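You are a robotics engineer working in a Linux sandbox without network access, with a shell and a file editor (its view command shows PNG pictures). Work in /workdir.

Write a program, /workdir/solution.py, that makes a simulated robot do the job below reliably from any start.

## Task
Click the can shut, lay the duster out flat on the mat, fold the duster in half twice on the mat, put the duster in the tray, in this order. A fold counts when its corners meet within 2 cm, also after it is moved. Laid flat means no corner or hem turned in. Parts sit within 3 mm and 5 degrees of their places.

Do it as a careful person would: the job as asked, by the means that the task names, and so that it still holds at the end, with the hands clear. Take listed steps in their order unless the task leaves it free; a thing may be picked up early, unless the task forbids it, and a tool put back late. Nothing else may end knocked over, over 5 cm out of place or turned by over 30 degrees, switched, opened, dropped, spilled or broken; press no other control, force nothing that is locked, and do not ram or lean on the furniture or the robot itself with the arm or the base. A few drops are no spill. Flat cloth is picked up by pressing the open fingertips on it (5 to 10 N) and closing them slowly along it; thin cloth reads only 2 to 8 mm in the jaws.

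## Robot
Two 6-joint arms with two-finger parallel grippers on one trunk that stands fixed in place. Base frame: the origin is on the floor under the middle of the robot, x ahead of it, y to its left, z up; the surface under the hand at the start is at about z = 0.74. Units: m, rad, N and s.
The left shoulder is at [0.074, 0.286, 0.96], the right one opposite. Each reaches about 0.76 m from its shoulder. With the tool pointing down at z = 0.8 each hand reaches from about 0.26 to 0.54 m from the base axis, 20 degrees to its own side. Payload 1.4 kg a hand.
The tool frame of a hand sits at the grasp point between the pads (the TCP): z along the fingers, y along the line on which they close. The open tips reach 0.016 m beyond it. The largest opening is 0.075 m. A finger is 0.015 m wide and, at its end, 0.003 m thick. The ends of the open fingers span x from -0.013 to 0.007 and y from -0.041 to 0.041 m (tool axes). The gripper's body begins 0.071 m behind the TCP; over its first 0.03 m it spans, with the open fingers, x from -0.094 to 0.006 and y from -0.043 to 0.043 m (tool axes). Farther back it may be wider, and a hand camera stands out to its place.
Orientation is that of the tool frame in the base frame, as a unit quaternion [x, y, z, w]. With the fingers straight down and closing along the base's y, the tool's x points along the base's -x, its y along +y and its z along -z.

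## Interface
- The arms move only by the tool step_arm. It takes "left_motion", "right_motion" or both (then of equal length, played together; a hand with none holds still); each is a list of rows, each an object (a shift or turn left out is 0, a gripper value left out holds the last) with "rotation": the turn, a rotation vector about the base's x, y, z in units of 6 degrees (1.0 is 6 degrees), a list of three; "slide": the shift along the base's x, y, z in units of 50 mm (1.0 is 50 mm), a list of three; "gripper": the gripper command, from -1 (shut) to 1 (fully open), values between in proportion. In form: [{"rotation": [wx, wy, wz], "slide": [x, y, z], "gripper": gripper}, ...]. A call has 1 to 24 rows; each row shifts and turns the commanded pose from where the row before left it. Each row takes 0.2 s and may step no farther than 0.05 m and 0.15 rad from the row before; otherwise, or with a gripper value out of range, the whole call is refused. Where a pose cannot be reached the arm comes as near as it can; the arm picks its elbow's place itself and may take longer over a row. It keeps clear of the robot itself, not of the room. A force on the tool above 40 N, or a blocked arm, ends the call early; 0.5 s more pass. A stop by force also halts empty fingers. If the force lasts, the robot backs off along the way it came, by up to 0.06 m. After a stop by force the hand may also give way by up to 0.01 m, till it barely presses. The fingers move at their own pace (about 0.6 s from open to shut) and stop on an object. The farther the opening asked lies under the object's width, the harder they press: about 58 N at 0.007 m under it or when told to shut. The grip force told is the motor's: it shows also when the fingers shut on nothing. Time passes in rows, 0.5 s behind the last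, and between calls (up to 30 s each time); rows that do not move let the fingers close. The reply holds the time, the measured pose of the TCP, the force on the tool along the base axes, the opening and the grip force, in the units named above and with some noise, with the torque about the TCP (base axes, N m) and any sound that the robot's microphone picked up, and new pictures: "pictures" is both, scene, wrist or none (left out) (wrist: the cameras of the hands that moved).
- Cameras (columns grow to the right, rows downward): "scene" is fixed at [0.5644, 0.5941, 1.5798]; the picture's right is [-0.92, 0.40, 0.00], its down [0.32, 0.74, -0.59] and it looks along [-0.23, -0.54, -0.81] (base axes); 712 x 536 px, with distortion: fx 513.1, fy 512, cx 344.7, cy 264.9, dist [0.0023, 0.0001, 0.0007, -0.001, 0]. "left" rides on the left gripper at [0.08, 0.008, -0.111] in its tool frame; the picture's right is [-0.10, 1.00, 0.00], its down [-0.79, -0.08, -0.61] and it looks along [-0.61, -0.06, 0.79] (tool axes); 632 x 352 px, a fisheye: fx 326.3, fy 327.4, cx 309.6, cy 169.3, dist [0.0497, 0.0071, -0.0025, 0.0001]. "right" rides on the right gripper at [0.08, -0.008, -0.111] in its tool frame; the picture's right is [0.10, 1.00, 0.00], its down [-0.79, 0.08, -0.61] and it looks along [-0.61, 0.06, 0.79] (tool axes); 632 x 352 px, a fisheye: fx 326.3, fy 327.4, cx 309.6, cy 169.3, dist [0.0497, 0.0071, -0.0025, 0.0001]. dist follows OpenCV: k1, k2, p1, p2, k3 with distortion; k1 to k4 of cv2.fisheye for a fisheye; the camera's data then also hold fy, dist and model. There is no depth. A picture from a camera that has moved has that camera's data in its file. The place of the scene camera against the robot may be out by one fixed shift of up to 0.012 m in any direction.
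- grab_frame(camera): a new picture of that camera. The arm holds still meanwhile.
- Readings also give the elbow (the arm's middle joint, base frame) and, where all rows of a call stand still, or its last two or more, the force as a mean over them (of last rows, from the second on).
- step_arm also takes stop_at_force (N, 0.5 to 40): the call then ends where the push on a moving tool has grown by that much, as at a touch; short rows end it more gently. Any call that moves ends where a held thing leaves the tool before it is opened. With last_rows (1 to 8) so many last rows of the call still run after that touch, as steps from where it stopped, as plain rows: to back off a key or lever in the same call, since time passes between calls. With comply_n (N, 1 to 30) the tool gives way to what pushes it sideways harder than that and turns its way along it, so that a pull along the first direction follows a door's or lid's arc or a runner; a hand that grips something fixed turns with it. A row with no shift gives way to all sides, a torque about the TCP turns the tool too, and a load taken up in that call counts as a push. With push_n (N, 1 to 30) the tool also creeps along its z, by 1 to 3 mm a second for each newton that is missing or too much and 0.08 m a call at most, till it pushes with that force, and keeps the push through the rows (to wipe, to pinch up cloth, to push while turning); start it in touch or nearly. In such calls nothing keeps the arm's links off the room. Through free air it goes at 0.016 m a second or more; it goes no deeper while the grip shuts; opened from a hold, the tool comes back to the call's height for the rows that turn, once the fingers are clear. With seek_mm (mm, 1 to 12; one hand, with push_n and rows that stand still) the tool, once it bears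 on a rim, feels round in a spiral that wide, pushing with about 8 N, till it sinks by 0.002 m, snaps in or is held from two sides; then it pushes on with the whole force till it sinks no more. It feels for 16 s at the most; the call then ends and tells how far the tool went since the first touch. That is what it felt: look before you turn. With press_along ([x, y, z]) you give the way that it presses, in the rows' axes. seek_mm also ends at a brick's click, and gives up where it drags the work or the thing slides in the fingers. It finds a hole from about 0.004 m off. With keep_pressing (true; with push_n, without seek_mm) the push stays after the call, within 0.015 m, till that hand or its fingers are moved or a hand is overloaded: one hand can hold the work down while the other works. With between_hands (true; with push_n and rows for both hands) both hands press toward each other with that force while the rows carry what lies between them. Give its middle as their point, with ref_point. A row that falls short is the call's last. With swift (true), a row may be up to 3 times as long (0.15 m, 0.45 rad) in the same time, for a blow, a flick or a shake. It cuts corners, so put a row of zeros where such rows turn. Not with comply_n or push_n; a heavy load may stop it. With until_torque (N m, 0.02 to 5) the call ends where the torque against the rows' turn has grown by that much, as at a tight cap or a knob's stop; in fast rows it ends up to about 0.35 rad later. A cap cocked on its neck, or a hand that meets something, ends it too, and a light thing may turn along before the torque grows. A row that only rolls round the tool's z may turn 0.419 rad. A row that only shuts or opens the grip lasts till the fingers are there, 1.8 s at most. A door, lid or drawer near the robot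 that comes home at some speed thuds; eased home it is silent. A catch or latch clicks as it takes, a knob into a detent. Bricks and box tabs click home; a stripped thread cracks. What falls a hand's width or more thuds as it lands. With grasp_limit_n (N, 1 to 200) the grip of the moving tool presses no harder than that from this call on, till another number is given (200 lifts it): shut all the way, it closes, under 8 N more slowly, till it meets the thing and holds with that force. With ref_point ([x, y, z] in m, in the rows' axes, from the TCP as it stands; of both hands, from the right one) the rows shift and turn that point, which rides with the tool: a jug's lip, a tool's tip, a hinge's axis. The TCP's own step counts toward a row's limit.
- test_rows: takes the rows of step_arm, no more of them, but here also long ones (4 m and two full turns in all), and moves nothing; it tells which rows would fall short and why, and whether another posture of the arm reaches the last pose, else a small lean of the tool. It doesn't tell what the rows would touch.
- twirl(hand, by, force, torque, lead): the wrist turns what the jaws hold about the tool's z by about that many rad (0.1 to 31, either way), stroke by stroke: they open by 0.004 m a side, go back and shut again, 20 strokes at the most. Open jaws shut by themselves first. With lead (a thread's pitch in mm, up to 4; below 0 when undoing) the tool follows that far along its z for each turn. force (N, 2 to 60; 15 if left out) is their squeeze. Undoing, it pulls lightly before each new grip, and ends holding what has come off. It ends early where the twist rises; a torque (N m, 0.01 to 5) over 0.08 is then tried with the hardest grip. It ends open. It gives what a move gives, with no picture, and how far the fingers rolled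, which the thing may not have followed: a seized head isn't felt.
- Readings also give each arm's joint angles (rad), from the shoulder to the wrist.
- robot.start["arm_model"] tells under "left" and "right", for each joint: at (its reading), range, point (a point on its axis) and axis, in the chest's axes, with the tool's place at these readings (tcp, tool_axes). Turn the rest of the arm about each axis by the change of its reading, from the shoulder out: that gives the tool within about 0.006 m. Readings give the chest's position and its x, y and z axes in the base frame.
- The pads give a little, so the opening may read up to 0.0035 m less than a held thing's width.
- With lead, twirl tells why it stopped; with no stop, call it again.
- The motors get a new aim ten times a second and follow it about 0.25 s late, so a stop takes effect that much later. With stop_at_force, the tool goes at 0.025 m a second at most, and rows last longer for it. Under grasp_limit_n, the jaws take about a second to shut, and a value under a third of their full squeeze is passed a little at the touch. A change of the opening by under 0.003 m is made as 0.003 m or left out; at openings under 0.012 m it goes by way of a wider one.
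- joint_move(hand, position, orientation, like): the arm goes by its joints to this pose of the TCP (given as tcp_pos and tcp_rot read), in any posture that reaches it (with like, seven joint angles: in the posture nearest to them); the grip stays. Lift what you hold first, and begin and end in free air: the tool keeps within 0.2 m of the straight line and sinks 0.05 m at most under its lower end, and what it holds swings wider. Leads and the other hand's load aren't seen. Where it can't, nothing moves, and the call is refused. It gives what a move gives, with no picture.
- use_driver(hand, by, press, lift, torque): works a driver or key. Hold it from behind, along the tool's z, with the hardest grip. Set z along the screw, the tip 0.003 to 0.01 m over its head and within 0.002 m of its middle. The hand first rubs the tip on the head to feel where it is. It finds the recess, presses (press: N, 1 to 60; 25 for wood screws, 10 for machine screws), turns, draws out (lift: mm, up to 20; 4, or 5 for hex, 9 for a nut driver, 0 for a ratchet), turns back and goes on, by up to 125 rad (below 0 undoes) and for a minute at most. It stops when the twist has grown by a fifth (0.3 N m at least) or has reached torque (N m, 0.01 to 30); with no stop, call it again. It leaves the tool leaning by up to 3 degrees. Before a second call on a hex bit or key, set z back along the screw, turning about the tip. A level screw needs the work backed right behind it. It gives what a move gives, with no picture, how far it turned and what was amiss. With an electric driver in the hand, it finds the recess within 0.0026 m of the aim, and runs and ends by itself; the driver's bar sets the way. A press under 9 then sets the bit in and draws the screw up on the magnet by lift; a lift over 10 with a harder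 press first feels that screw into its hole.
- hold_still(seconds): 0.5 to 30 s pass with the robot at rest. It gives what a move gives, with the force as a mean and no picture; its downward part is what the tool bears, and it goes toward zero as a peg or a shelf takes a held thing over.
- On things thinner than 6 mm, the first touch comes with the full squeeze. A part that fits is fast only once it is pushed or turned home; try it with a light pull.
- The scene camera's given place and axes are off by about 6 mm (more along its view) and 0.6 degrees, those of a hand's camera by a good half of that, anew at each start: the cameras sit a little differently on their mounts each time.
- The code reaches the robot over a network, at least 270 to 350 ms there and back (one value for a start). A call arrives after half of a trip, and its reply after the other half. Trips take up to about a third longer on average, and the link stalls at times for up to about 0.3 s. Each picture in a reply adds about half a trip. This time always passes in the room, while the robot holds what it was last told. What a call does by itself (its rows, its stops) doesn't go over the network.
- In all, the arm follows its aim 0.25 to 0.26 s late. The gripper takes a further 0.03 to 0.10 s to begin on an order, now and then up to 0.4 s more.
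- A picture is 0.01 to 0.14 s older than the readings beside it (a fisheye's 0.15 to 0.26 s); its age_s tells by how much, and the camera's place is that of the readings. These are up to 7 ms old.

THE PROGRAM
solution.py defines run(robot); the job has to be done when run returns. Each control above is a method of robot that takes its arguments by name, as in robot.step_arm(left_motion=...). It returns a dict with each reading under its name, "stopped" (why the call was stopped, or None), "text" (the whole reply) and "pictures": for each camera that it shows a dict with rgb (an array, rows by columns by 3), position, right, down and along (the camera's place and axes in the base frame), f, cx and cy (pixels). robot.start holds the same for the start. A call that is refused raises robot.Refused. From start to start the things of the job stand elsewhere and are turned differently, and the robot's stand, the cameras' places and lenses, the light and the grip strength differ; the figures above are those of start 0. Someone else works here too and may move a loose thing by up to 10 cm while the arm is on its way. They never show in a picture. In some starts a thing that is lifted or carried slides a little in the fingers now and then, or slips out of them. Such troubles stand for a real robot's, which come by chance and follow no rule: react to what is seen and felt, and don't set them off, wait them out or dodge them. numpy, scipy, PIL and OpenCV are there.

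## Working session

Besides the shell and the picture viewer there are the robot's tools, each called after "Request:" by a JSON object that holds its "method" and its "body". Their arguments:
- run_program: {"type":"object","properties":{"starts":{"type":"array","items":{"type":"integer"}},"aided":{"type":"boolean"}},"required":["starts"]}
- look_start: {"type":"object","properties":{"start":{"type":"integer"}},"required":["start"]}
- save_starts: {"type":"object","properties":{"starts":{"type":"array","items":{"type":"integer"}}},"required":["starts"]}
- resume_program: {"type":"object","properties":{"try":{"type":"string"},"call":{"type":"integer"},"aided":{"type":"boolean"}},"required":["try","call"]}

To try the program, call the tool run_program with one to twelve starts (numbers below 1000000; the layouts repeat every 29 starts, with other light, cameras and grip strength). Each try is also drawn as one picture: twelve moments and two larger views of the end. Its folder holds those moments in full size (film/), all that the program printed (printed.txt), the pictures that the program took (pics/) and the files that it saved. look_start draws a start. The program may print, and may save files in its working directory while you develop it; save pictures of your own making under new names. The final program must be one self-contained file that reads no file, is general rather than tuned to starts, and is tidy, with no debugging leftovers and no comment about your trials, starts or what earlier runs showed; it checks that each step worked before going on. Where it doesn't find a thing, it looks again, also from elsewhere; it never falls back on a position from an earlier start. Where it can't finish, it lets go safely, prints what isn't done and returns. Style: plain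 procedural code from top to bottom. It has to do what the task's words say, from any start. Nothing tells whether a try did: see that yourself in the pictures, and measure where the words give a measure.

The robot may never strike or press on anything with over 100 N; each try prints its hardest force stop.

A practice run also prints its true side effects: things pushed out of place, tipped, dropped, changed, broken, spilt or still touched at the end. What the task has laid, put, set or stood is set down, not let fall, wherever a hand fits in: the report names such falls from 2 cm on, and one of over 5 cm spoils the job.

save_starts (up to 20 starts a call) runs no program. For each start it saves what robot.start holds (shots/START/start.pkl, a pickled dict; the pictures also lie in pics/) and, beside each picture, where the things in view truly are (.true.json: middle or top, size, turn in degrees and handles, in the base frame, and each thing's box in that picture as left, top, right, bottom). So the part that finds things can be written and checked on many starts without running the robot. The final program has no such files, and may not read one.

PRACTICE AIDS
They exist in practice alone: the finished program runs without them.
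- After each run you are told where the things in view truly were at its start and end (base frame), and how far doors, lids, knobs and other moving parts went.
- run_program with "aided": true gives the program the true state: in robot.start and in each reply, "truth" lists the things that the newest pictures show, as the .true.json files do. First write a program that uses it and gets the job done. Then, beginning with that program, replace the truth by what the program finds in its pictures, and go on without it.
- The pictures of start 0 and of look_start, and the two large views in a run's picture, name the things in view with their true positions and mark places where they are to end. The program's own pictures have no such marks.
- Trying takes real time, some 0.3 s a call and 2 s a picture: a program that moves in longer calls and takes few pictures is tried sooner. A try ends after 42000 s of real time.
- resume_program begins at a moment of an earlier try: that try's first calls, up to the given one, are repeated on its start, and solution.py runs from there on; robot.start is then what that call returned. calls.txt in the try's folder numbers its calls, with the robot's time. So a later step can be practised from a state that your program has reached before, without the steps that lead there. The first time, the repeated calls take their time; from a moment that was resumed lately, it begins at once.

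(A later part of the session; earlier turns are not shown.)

```bash
cd /workdir/runs; ls | tail -20; for d in 069_*; do echo "--- $d"; grep -v stroked $d/notes.txt | cut -c1-170 | head -40; done | head -230; cat ../dev/off.py ../dev/tops.py ../dev/pick.py
```

```text
062_start19
063_start19
064_start19
065_start19
066_start19
067_start19
068_start0
068_start13
068_start17
068_start3
068_start5
068_start8
069_start1
069_start10
069_start11
069_start12
069_start2
069_start4
069_start7
069_start9
--- 069_start1
--- 069_start10
--- 069_start11
--- 069_start12
--- 069_start2
--- 069_start4
--- 069_start7
--- 069_start9
# offline access to the pictures of a run
import sys,glob,cv2,numpy as np,json,pickle,os
exec(open('/workdir/dev/core.py').read()); exec(open('/workdir/dev/things.py').read())
np.set_printoptions(precision=3, suppress=True, linewidth=170)
_s=pickle.load(open('/workdir/shots/0/start.pkl','rb')); MOUNT={}
for h in HANDS:
    p,R=read_pose(h,_s); c=_s['pictures'][h]; MOUNT[h]=R.T@(np.array(c['position'])-p), R.T@np.array([c['right'],c['down'],c['along']]).T
def state(run):
    S.clear(); S.update(pickle.load(open(run+'/state.pkl','rb')))
def view_of(f,w=0.04):
    j=json.load(open(f[:-4]+'.json')); j['rgb']=cv2.imread(f)[:,:,::-1].copy(); name=f[:-4].split('_')[-1]; rep=None
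    if name!='scene':
        R=np.array([j['right'],j['down'],j['along']]).T@MOUNT[name][1].T; R=Rotation.from_matrix(R)
        rep={name+'_opening':w,name+'_tcp_pos':np.array(j['position'])-R.apply(MOUNT[name][0]),name+'_tcp_rot':R.as_quat()}
    return make_view(name,rep,j)
def true_of(n):
    T={}
    for f in glob.glob(f'/workdir/shots/{n%29}/pics/*.true.json'):
        for t in json.load(open(f))['things']: T[t['name']+('_top' if 'top' in t and t['name']=='tray' else '')]=t
    return T
def mine(T,p): return S['mat'][:2]+rot([0,0,S['mat'][2]])[:2,:2]@(np.array(p[:2])-T['mat']['top'][:2])
def replay_survey(run):
    fs=sorted(glob.glob(run+'/pics/*.png')); S.clear()
    S.update(edges=[], white={}, tip={hand: np.zeros(3) for hand in HANDS}, error={"scene": np.zeros(6), "left": np.zeros(ERROR_TERMS), "right": np.zeros(ERROR_TERMS)})
    fs=[f for f in fs if int(os.path.basename(f)[:3])>0]
    find_mat(view_of([f for f in fs if 'scene' in f][0])); shots={}
    for h in HANDS:
        shots[h]=[view_of(f) for f in [f for f in fs if h in os.path.basename(f)][:4]]
        for v in shots[h]: remember_edges(v)
    calibrate((40, 20, 10, 5, 3, 1.5, 1.5))
    for h in HANDS: S['tip'][h]=find_fingertips(h,shots[h])
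    return shots
exec(open('/workdir/dev/see.py').read())
def top(v,c,half,level=0.003,size=260,mark=True,tag=''):
    g=np.linspace(half,-half,size); X,Y=np.meshgrid(c[0]+g,c[1]+g,indexing='ij')
    px=project(v,np.c_[X.ravel(),Y.ravel(),np.full(X.size,TABLE+level)]).reshape(size,size,2)
    im=sample(v['rgb'],px)[:,:,::-1].copy()
    im[(px[...,0]<0)|(px[...,1]<0)|(px[...,0]>v['rgb'].shape[1])|(px[...,1]>v['rgb'].shape[0])]=0
    P=lambda p: tuple(int(x) for x in ((half-(np.array(p[:2])-c))/2/half*size)[::-1])
    if mark:
        for k in corners_in(v,np.array(c),half,level):
            col=(255,0,0) if k['clean'] else (0,0,255)
            for w,l in zip(k['ways'],k['hems']): cv2.line(im,P(k['tip']),P(k['tip']+w*max(l,0.005)),col,1)
    cv2.putText(im,tag,(3,12),0,.42,(255,255,255),2); cv2.putText(im,tag,(3,12),0,.42,(0,0,200),1)
    return im
def tile(ims,cols):
    ims=list(ims)
    while len(ims)%cols: ims.append(0*ims[0])
    cv2.imwrite('/workdir/tmp/a.png',np.vstack([np.hstack(ims[i:i+cols]) for i in range(0,len(ims),cols)]))
def pics(r,name,first=0,last=9999): return [f for f in sorted(glob.glob(r+f'/pics/*{name}.png')) if first<=int(os.path.basename(f).split('_')[0])<=last]
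def tagof(f): return f.split('/')[-3][9:]+':'+os.path.basename(f)[:5]
exec(open('off.py').read())
# tops.py cols run_start:n,n,n ...
ims=[]; cols=int(sys.argv[1])
for a in sys.argv[2:]:
    r,ns=a.split(':'); r='/workdir/runs/%s_start%s'%tuple(r.split('_')); state(r)
    for n in ns.split(','):
        f=pics(r,'',int(n))[0]; v=view_of(f)
        ims.append(top(v,S['mat'][:2]+[-0.01,0],0.21,size=1260//cols,mark=True,tag=tagof(f)))
tile(ims,cols)
import sys,glob,cv2,numpy as np,os
# pick.py cols run:first-last[:filter] ...
cols=int(sys.argv[1]); W=1260//cols; ims=[]
for a in sys.argv[2:]:
    r,span,*k=a.split(':'); r,s=r.split('_'); lo,hi=map(int,span.split('-'))
    for f in sorted(glob.glob('/workdir/runs/%s_start%s/pics/*.png'%(r,s))):
        n=int(os.path.basename(f).split('_')[0]); c=os.path.basename(f).split('_')[1][0]
        if lo<=n<=hi and c in (k[0] if k else 'lr'):
            im=cv2.imread(f)
            if c=='s': im=im[110:110+300,90:90+540]
            im=cv2.resize(im,(W,W*352//632),interpolation=cv2.INTER_AREA); cv2.putText(im,s+':'+os.path.basename(f)[:5],(3,12),0,.45,(0,0,255),1); ims.append(im)
print(len(ims))
while len(ims)%cols: ims.append(0*ims[0])
cv2.imwrite('/workdir/tmp/a.png',np.vstack([np.hstack(ims[i:i+cols]) for i in range(0,len(ims),cols)]))grep: 069_start1/notes.txt: No such file or directory
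grep: 069_start10/notes.txt: No such file or directory
grep: 069_start11/notes.txt: No such file or directory
grep: 069_start12/notes.txt: No such file or directory
grep: 069_start2/notes.txt: No such file or directory
grep: 069_start4/notes.txt: No such file or directory
grep: 069_start7/notes.txt: No such file or directory
grep: 069_start9/notes.txt: No such file or directory
```

View /workdir/start0/pics/000_scene.png

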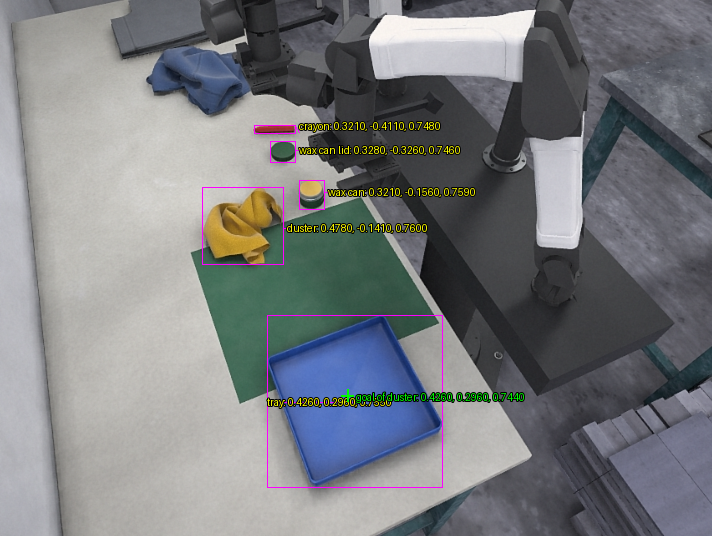

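```bash
cd /workdir/runs; for d in 069_*; do echo "--- $d"; grep -v -E "stroked|^can |seek|press|SMOOTH|== smooth|pic " $d/printed.txt | cut -c1-150 | head -40; done | head -260
```

```text
--- 069_start1
span 0.28
== can True t=64
== tray t=90
 crept 2 0.0013
hang open 0.16 top 1.188 [27, 25, 14, 13, 2, 38]
 tail (array([0.339, 0.195]), 85, (0.08, 0.08), 0.317)
 pinch left yaw -102 lean -0 z -0.0 o 2.6
hang2 open 0.22 top 1.052 [28, 27, 13, 18, 6, 29]
 next []
wedge open 0.44 top 0.815 [26, 25, 11, 17, 7, 31]
 pinch left yaw -40 lean -0 z 0.7 o 1.3
hang open 0.48 top 0.778 [28, 26, 11, 18, 7, 33]
 tail None
--- 069_start10
span 0.262
== can True t=63
== tray t=90
 crept 2 0.0012
hang open 0.18 top 1.196 [26, 23, 15, 14, 4, 37]
 tail (array([0.346, 0.182]), 128, (0.04, 0.025), 0.302)
hang open 0.15 top 1.200 [26, 23, 15, 14, 7, 37]
 tail (array([0.296, 0.16 ]), 102, (0.025, 0.04), 0.278)
hang open 0.15 top 1.192 [26, 23, 16, 15, 9, 37]
 tail (array([0.36 , 0.209]), 84, (0.12, 0.06), 0.327)
 pinch left yaw -103 lean -0 z -0.9 o 2.4
hang2 open 0.21 top 1.061 [28, 25, 12, 19, 7, 28]
 next [(array([0.329, 0.103]), (0.16, 0.16), 0.266)]
wedge open 0.45 top 0.811 [27, 25, 11, 18, 7, 25]
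 pinch left yaw -11 lean -0 z -0.6 o 2.2
hang3 open 0.19 top 1.113 [25, 24, 27, 23, 35, 35]
== laid t=255
LAID open 0.93 top 0.760 [28, 29, 30, 28, 41, 40]
 pinch right yaw 48 lean -0 z -0.8 o 1.9
 pinch left yaw -32 lean -0 z -1.8 o 2.2
hang3 open 0.10 top 1.106 [26, 23, 29, 23, 36, 36]
== laid t=389
LAID open 0.95 top 0.756 [29, 26, 29, 29, 39, 41]
--- 069_start11
span 0.28
== can True t=59
== tray t=87
 pinch right yaw 27 lean 7 z 8.3 o 4.6
hang open 0.12 top 1.196 [12, 9, 5, 7, 10, 10]
 tail None
 crept 6 0.0015
hang open 0.10 top 1.183 [11, 27, 13, 19, 29, 20]
 tail (array([0.408, 0.182]), 98, (0.06, 0.06), 0.25)
 pinch left yaw -117 lean -0 z 0.1 o 2.3
hang2 open 0.21 top 1.032 [19, 29, 17, 23, 31, 15]
 next [(array([0.352, 0.16 ]), (0.2, 0.2), 0.273)]
wedge open 0.52 top 0.816 [23, 29, 15, 26, 34, 14]
 pinch left yaw -13 lean -0 z -0.0 o 1.5
hang3 open 0.17 top 1.102 [28, 27, 10, 25, 26, 35]
== laid t=372
LAID open 0.76 top 0.766 [29, 29, 13, 27, 28, 39]
 pinch right yaw 35 lean -0 z 2.3 o 2.7
 pinch left yaw -40 lean -0 z -0.7 o 1.5
hang3 open 0.16 top 1.128 [26, 28, 11, 24, 27, 35]
== laid t=491
LAID open 0.70 top 0.768 [29, 28, 13, 23, 28, 35]
--- 069_start12
span 0.262
== can True t=73
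== tray t=99
 crept 1 0.0011
hang open 0.16 top 1.194 [27, 24, 14, 13, 2, 38]
 tail (array([0.375, 0.143]), 88, (0.08, 0.08), 0.314)
 pinch left yaw -103 lean -0 z -0.4 o 2.0
hang2 open 0.22 top 1.035 [28, 27, 17, 23, 7, 28]
 next [(array([0.348, 0.029]), (0.2, 0.12), 0.268)]
wedge open 0.45 top 0.813 [27, 25, 12, 20, 8, 27]
 pinch left yaw -1 lean -0 z -1.9 o 2.0
hang3 open 0.21 top 1.119 [24, 25, 24, 22, 34, 33]
== laid t=214
LAID open 0.85 top 0.769 [28, 24, 28, 26, 38, 37]
 pinch right yaw 48 lean -0 z 1.4 o 2.0
 pinch left yaw -45 lean -0 z -1.7 o 2.0
hang3 open 0.12 top 1.119 [27, 23, 29, 22, 36, 36]
== laid t=340
LAID open 0.95 top 0.754 [28, 28, 30, 29, 41, 40]
--- 069_start2
span 0.262
== can True t=65
== tray t=92
 crept 2 0.0016
hang open 0.16 top 1.202 [25, 23, 13, 12, 2, 36]
 tail (array([0.461, 0.17 ]), 83, (0.08, 0.06), 0.303)
 pinch left yaw -114 lean -0 z 0.7 o 3.0
hang2 open 0.18 top 1.038 [28, 27, 6, 22, 16, 29]
 next [(array([0.369, 0.025]), (0.12, 0.08), 0.211)]
wedge open 0.49 top 0.824 [19, 25, 8, 24, 16, 30]
 pinch left yaw 12 lean -0 z -0.6 o 2.8
hang3 open 0.10 top 1.118 [22, 24, 26, 25, 33, 36]
== laid t=218
LAID open 0.84 top 0.764 [23, 22, 27, 27, 32, 38]
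 pinch right yaw 38 lean -0 z 0.9 o 2.5
 pinch left yaw -32 lean -0 z 0.4 o 2.4
hang3 open 0.11 top 1.109 [26, 25, 28, 21, 33, 37]
== laid t=376
LAID open 0.92 top 0.766 [28, 26, 29, 28, 37, 40]
--- 069_start4
span 0.262
== can True t=83
== tray t=111
 crept 2 0.0016
hang open 0.16 top 1.202 [27, 23, 17, 14, 4, 38]
 tail (array([0.345, 0.27 ]), 95, (0.12, 0.04), 0.335)
hang open 0.17 top 1.189 [27, 23, 17, 12, 5, 38]
 tail (array([0.296, 0.177]), 106, (0.025, 0.08), 0.252)
hang open 0.16 top 1.199 [27, 23, 18, 12, 7, 36]
 tail (array([0.4  , 0.293]), 91, (0.08, 0.06), 0.367)
 pinch left yaw -104 lean -0 z -0.4 o 0.0
 pinch left yaw -104 lean -0 z -0.3 o 1.8
hang2 open 0.20 top 1.038 [29, 27, 18, 23, 5, 30]
 next [(array([0.346, 0.138]), (0.2, 0.2), 0.266)]
wedge open 0.50 top 0.815 [27, 24, 18, 23, 5, 32]
 pinch left yaw -6 lean -0 z 0.2 o 2.2
hang3 open 0.19 top 1.114 [24, 24, 27, 26, 35, 36]
== laid t=303
LAID open 0.91 top 0.761 [27, 25, 29, 28, 38, 40]
 pinch right yaw 48 lean -0 z 0.9 o 1.6
 pinch left yaw -40 lean -0 z 0.9 o 1.9
hang3 open 0.12 top 1.096 [25, 27, 25, 26, 37, 36]
== laid t=461
LAID open 0.96 top 0.755 [28, 29, 30, 28, 40, 41]
--- 069_start7
span 0.28
== can True t=75
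== tray t=100
 crept 2 0.0013
hang open 0.15 top 1.196 [26, 23, 18, 11, 9, 37]
 tail (array([0.336, 0.305]), 86, (0.12, 0.06), 0.33)
 pinch left yaw -104 lean -0 z 3.2 o 0.0
 pinch left yaw -104 lean -0 z 2.8 o 1.8
hang2 open 0.23 top 1.024 [29, 27, 11, 20, 9, 30]
 next [(array([0.304, 0.226]), (0.2, 0.16), 0.264)]
wedge open 0.54 top 0.822 [27, 24, 15, 26, 12, 34]
 pinch left yaw 4 lean -0 z 1.5 o 2.1
hang3 open 0.18 top 1.114 [25, 24, 29, 26, 37, 36]
== laid t=245
LAID open 0.90 top 0.761 [28, 25, 29, 29, 38, 40]
 pinch right yaw 50 lean -0 z 0.2 o 1.8
 pinch left yaw -46 lean -0 z 1.0 o 1.8
hang3 open 0.11 top 1.098 [27, 27, 29, 24, 37, 38]
== laid t=408
LAID open 0.96 top 0.758 [28, 29, 30, 29, 41, 41]
--- 069_start9
span 0.28
== can True t=84
== tray t=111
 crept 2 0.0018
hang open 0.13 top 1.211 [15, 24, 8, 16, 10, 31]
 tail (array([0.344, 0.197]), 147, (0.08, 0.06), 0.214)
hang open 0.15 top 1.204 [15, 23, 10, 17, 9, 31]
 tail (array([0.36 , 0.245]), 75, (0.04, 0.04), 0.264)
hang open 0.13 top 1.195 [15, 24, 8, 17, 9, 31]
 tail (array([0.395, 0.227]), 77, (0.16, 0.025), 0.255)
hang open 0.14 top 1.213 [15, 23, 8, 16, 9, 31]
 tail (array([0.383, 0.242]), 119, (0.025, 0.04), 0.264)
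 pinch left yaw -65 lean -0 z 2.7 o 1.9
hang open 0.14 top 1.179 [16, 12, 22, 22, 5, 34]
 tail (array([0.385, 0.02 ]), 70, (0.04, 0.08), 0.313)
hang open 0.20 top 1.049 [21, 18, 24, 22, 4, 34]
 tail (array([0.355, 0.064]), 72, (0.12, 0.04), 0.26)
 pinch right yaw -257 lean 20 z 0.2 o 2.2
hang2 open 0.13 top 1.034 [20, 9, 26, 25, 16, 34]
 next [(array([0.305, 0.218]), (0.12, 0.2), 0.227)]
wedge open 0.61 top 0.802 [28, 12, 25, 23, 21, 36]
```

```bash
cd /workdir/dev; ls ../runs/069_start7/pics/*.png | xargs -n1 basename | tr '\n' ' '; echo; grep -n "" ../runs/069_start7/log.txt | sed -n '40,110p' | cut -c1-190; ls ../runs/069_start7/film
```

```text
000_left.png 000_right.png 000_scene.png 002_scene.png 003_left.png 003_right.png 004_left.png 004_right.png 006_left.png 006_right.png 007_left.png 007_right.png 010_scene.png 011_scene.png 012_right.png 013_right.png 021_right.png 029_right.png 039_scene.png 053_scene.png 054_scene.png 055_right.png 056_right.png 058_right.png 077_scene.png 081_left.png 104_scene.png 107_left.png 108_scene.png 109_left.png 123_scene.png 131_left.png 133_scene.png 134_scene.png 146_scene.png 153_scene.png 168_scene.png 175_scene.png 179_left.png 181_scene.png 182_scene.png 183_right.png 195_left.png 206_scene.png 213_left.png 216_scene.png 217_scene.png 229_scene.png 238_scene.png 251_scene.png 258_scene.png 262_left.png 264_scene.png 
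40:112 lower<take_tip r [405 -82  25] d[ 0  0 -1] y49 p21 r-0.2 f[ 0 -1  2] o39.8  
41:114 settle<lower r [406 -81  23] d[ 0  0 -2] y49 p21 r-0.3 f[1 0 1] o39.8  
42:115 lower<take_tip r [405 -81   7] d[ 0 -1 -2] y49 p21 r-0.2 f[ 1 -1  1] o39.8  
43:117 settle<lower r [405 -81   4] d[ 0 -1 -3] y49 p21 r-0.2 f[ 1 -1  1] o39.8  
44:119 shut<take_tip r [405 -81   3] d[ 0 -1 -2] y49 p21 r-0.3 f[0 0 2] o0.3  
45:120 take_tip<take_one r [404 -81   3] d[ 1 -1 -1] y49 p21 r-0.1 f[0 0 2] o40.3  
46:121 take_tip<take_one r [404 -81   2] d[5 2 2] y49 p20 r-0.2 f[-2 -2  2] o40.3  
47:123 shut<take_tip r [403 -81   2] d[6 1 2] y49 p20 r0.2 f[-1 -1  2] o0.0  
48:124 take_tip<take_one r [403 -80   2] d[6 1 1] y49 p20 r0.2 f[-2 -1  1] o40.0  
49:125 take_tip<take_one r [414 -74   5] d[3 1 1] y49 p21 r-0.2 f[-2 -2  2] o40.0  
50:127 shut<take_tip r [413 -74   4] d[5 2 1] y49 p21 r-0.0 f[-3 -2  1] o1.3  
51:130 trail<find_neighbour r [418 -71 185] d[-1 -2 15] y49 p20 r0.0 f[ 0  0 -2] o1.3  
52:132 trail<find_neighbour r [391  93 413] d[ 4 10  7] y69 p59 r-0.9 f[-3 -3 -3] o1.3  
53:135 trail<find_neighbour r [369 252 428] d[0 0 0] y70 p69 r-0.5 f[-1 -1  0] o1.3   right hand out of reach, approached as far as the arm can: row 6 (row 6: the arm is stretched; short by 
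54:136 trail<find_neighbour r [373 273 372] d[-1  7 18] y70 p66 r0.8 f[ 0 -1  0] o1.3  
55:138 trail<find_neighbour r [359 193 305] d[ -4 -12  15] y69 p47 r1.0 f[4 6 2] o1.3  
56:142 trail<find_neighbour r [316 -25 119] d[ 3  0 11] y68 p18 r1.2 f[2 3 0] o1.3  
57:146 travel<hover l [354 322 167] d[7 2 3] y-80 p0 r-1.3 f[-3  1 -1] o74.9  
58:149 travel<find_neighbour l [397 284  42] d[-3  5 -2] y-103 p1 r0.4 f[0 0 1] o40.0  
59:150 lower<pinch l [397 274  31] d[-5  4 -3] y-104 p1 r0.5 f[1 0 2] o40.0  
60:152 settle<lower l [390 276  25] d[-3  7 -2] y-104 p1 r0.3 f[0 0 1] o40.0  
61:153 lower<pinch l [392 277  11] d[-5  7 -4] y-104 p1 r0.6 f[0 0 1] o40.0  
62:154 settle<lower l [392 277   8] d[-5  8 -4] y-104 p1 r0.7 f[0 0 2] o40.0  
63:156 pinch<find_neighbour l [393 278   3] d[-5  8 -9] y-104 p1 r0.5 f[-1 -1  8] o40.0  
64:169 shut<pinch l [391 281   3] d[-4  5 -9] y-104 p-0 r0.1 f[-2  0  9] o0.0  
65:170 pinch<find_neighbour l [383 282   7] d[ 4  3 13] y-104 p-0 r-1.5 f[ 1  0 -2] o0.0  
66:172 lower<pinch l [385 275  13] d[ 6 -2 15] y-105 p0 r-2.0 f[ 0  0 -1] o40.0  
67:173 settle<lower l [391 272  26] d[ 5 -1 15] y-105 p0 r-1.9 f[ 0  0 -2] o40.0  
68:175 lower<pinch l [402 270  25] d[-5  1 -1] y-104 p0 r0.5 f[0 0 1] o40.0  
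69:176 settle<lower l [391 272   8] d[-5  2 -1] y-104 p-0 r0.2 f[0 0 2] o40.0  
70:178 pinch<find_neighbour l [392 272   2] d[-7  2 -9] y-104 p0 r0.5 f[-1  0  8] o40.0  
71:185 shut<pinch l [391 274   3] d[-6  0 -9] y-104 p-1 r0.3 f[0 0 9] o5.5  
72:187 pinch<find_neighbour l [381 275  11] d[ 4 -1  9] y-104 p-0 r-1.6 f[ 0  0 -2] o1.8  
73:190 sweep<find_neighbour l [304 336 200] d[1 4 9] y-62 p-1 r-1.3 f[ 0 -1 -2] o1.6 r [306  81 209] d[-1 -1  2] y60 p13 r-0.5 f[-3 -4 -2] o1.3  
74:193 sweep<find_neighbour l [248 353 278] d[-3  7  0] y-60 p5 r19.3 f[-1  0  1] o1.6 r [249  65 261] d[-4 -5 11] y60 p16 r1.0 f[2 3 2] o1.3  
75:198 sweep<find_neighbour l [517 361  55] d[-2 -1 -5] y-51 p0 r0.4 f[-5  1  1] o1.6 r [509  60  60] d[6 0 1] y48 p26 r-4.8 f[-4 -4  0] o1.3  
76:199 find_neighbour<run l [517 360  55] d[-2  0 -5] y-51 p0 r0.5 f[-3  0  1] o39.5  
77:202 travel<hover l [279 233 157] d[-7  3  3] y-31 p0 r-0.3 f[2 0 0] o74.6  
78:206 travel<hover l [303 221  73] d[-4  5 -3] y2 p1 r-0.6 f[0 1 1] o39.5  
79:208 lower<pinch l [315 221  31] d[-1  5 -3] y3 p0 r-0.4 f[-2 -1  1] o39.5  
80:210 settle<lower l [318 225  27] d[-5  7 -4] y3 p1 r-0.5 f[ 0 -1  2] o39.5  
81:211 settle<lower l [313 226  24] d[-4  7 -1] y3 p1 r-0.4 f[-1 -1  0] o39.5  
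82:212 lower<pinch l [315 226  10] d[-6  7 -4] y3 p1 r-0.5 f[ 0 -1  1] o39.5  
83:214 settle<lower l [315 226   8] d[-6  8 -3] y3 p1 r-0.5 f[ 0 -1  2] o39.5  
84:215 pinch<take_corner l [314 226   1] d[-5  8 -9] y3 p1 r-0.5 f[-1 -1  7] o39.5  
85:218 shut<pinch l [314 232   2] d[-5  2 -9] y3 p1 r0.3 f[ 0  1 10] o2.1  
86:219 pinch<take_corner l [308 232  13] d[0 2 7] y3 p-0 r0.3 f[ 1 -1 -2] o2.1  
87:222 sweep<lay_out l [441 261 161] d[ 1  6 -3] y-35 p1 r0.3 f[-5  0 -2] o2.1 r [442  23 127] d[ 0  4 24] y35 p12 r0.5 f[-1 -1 -2] o1.3  
88:226 sweep<lay_out l [392 335 327] d[-2 10 10] y-33 p19 r16.6 f[ 0 -1 -2] o2.1 r [392  83 339] d[-2  1 25] y38 p40 r9.3 f[ 0  0 -2] o1.3  
89:228 sweep<lay_out l [525 340 337] d[ 5 10  3] y-31 p25 r21.0 f[-2  0 -1] o2.1 r [523  80 349] d[ 7 -1  7] y37 p58 r4.4 f[-3 -3 -2] o1.3  
90:233 sweep<lay_out l [380 346  81] d[0 3 7] y-35 p-1 r-0.6 f[ 2 -1 -1] o2.1 r [382  83  92] d[-2 -3  0] y35 p10 r2.3 f[-2 -3 -1] o1.3  
91:236 sweep<lay_out l [250 345  14] d[0 5 4] y-35 p-1 r-0.7 f[ 2 -1  0] o2.1 r [255  79   6] d[-5  1  3] y35 p-1 r-1.2 f[3 3 3] o1.3  
92:237 set_down<run l [251 345  15] d[-1  5  4] y-35 p-0 r-0.5 f[ 2 -1 -2] o2.1 r [255  79   7] d[-5  1 11] y35 p-1 r-1.2 f[4 4 1] o1.3  
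93:239 release<set_down l [251 345  15] d[-1  5  4] y-36 p-0 r-0.5 f[ 1 -1 -2] o16.1 r [255  78   7] d[-5  1 11] y35 p-1 r-1.3 f[0 1 0] o16.4  
94:241 release<set_down l [249 345  73] d[1 5 6] y-36 p-0 r-0.5 f[ 1 -1 -2] o16.1 r [252  74  58] d[-2  5 20] y34 p-2 r-1.4 f[-1  0 -1] o16.4  
95:245 travel<park l [218 405 224] d[2 5 6] y18 p-1 r-0.2 f[-1 -1 -1] o74.9 r [ 219 -409  221] d[ 1 -1  9] y-21 p-1 r-0.8 f[-1  1 -2] o74.9  
96:248 travel<snap l [388 206 268] d[7 3 2] y-2 p22 r-0.3 f[-3  1 -2] o74.9  
97:251 travel<park l [223 409 231] d[-3  1 -1] y19 p1 r0.1 f[2 0 0] o74.9  
98:256 travel<touch l [387 243  53] d[-4  3 -3] y-11 p1 r-0.3 f[-2  1  1] o0.0  
99:257 settle<touch l [385 244  43] d[-6  5 -6] y-10 p1 r-0.4 f[0 0 2] o0.0  
100:259 touch<smooth l [385 244  23] d[-6  4 -6] y-10 p1 r-0.4 f[0 0 2] o0.0  
101:261 touch<smooth l [386 244   0] d[ -7   5 -17] y-10 p1 r-0.3 f[-1  1 14] o0.0  
102:266 travel<touch r [294 107  47] d[-2 -2  3] y59 p-0 r-0.5 f[-3 -5 -1] o0.0  
103:267 settle<touch r [293 107  43] d[-2 -4  0] y59 p0 r-0.4 f[0 1 0] o0.0  
104:269 touch<smooth r [295 109  31] d[-4 -6 -8] y59 p1 r-0.3 f[ 0 -2  1] o0.0  
105:272 touch<smooth r [295 109   3] d[-4 -7 -5] y59 p1 r-0.3 f[0 1 1] o0.0  
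106:275 smooth<run r [264  77   1] d[-29 -38  -5] y60 p8 r-0.7 f[4 5 6] o0.0  
107:276 smooth<run r [235  34  35] d[-1  5 21] y60 p-2 r-1.0 f[ 0  0 -2] o0.0  
108:280 travel<touch r [475 106  48] d[ 0 -5  2] y29 p25 r0.8 f[-4 -5  0] o0.0  
109:281 settle<touch r [474 103  42] d[ 1 -7  0] y29 p25 r0.5 f[0 0 0] o0.0  
110:282 touch<smooth r [475 104  28] d[ 1 -7 -6] y29 p25 r0.8 f[0 1 2] o0.0  
00_0s.png
01_29s.png
02_79s.png
03_114s.png
04_154s.png
05_215s.png
06_266s.png
07_347s.png
08_414s.png
09_439s.png
10_481s.png
11_510s.png
```

```bash
cd /workdir/dev; python3 pick.py 3 069_7:55-134:lrs 069_7:206-217:lrs
```

```text
17
```

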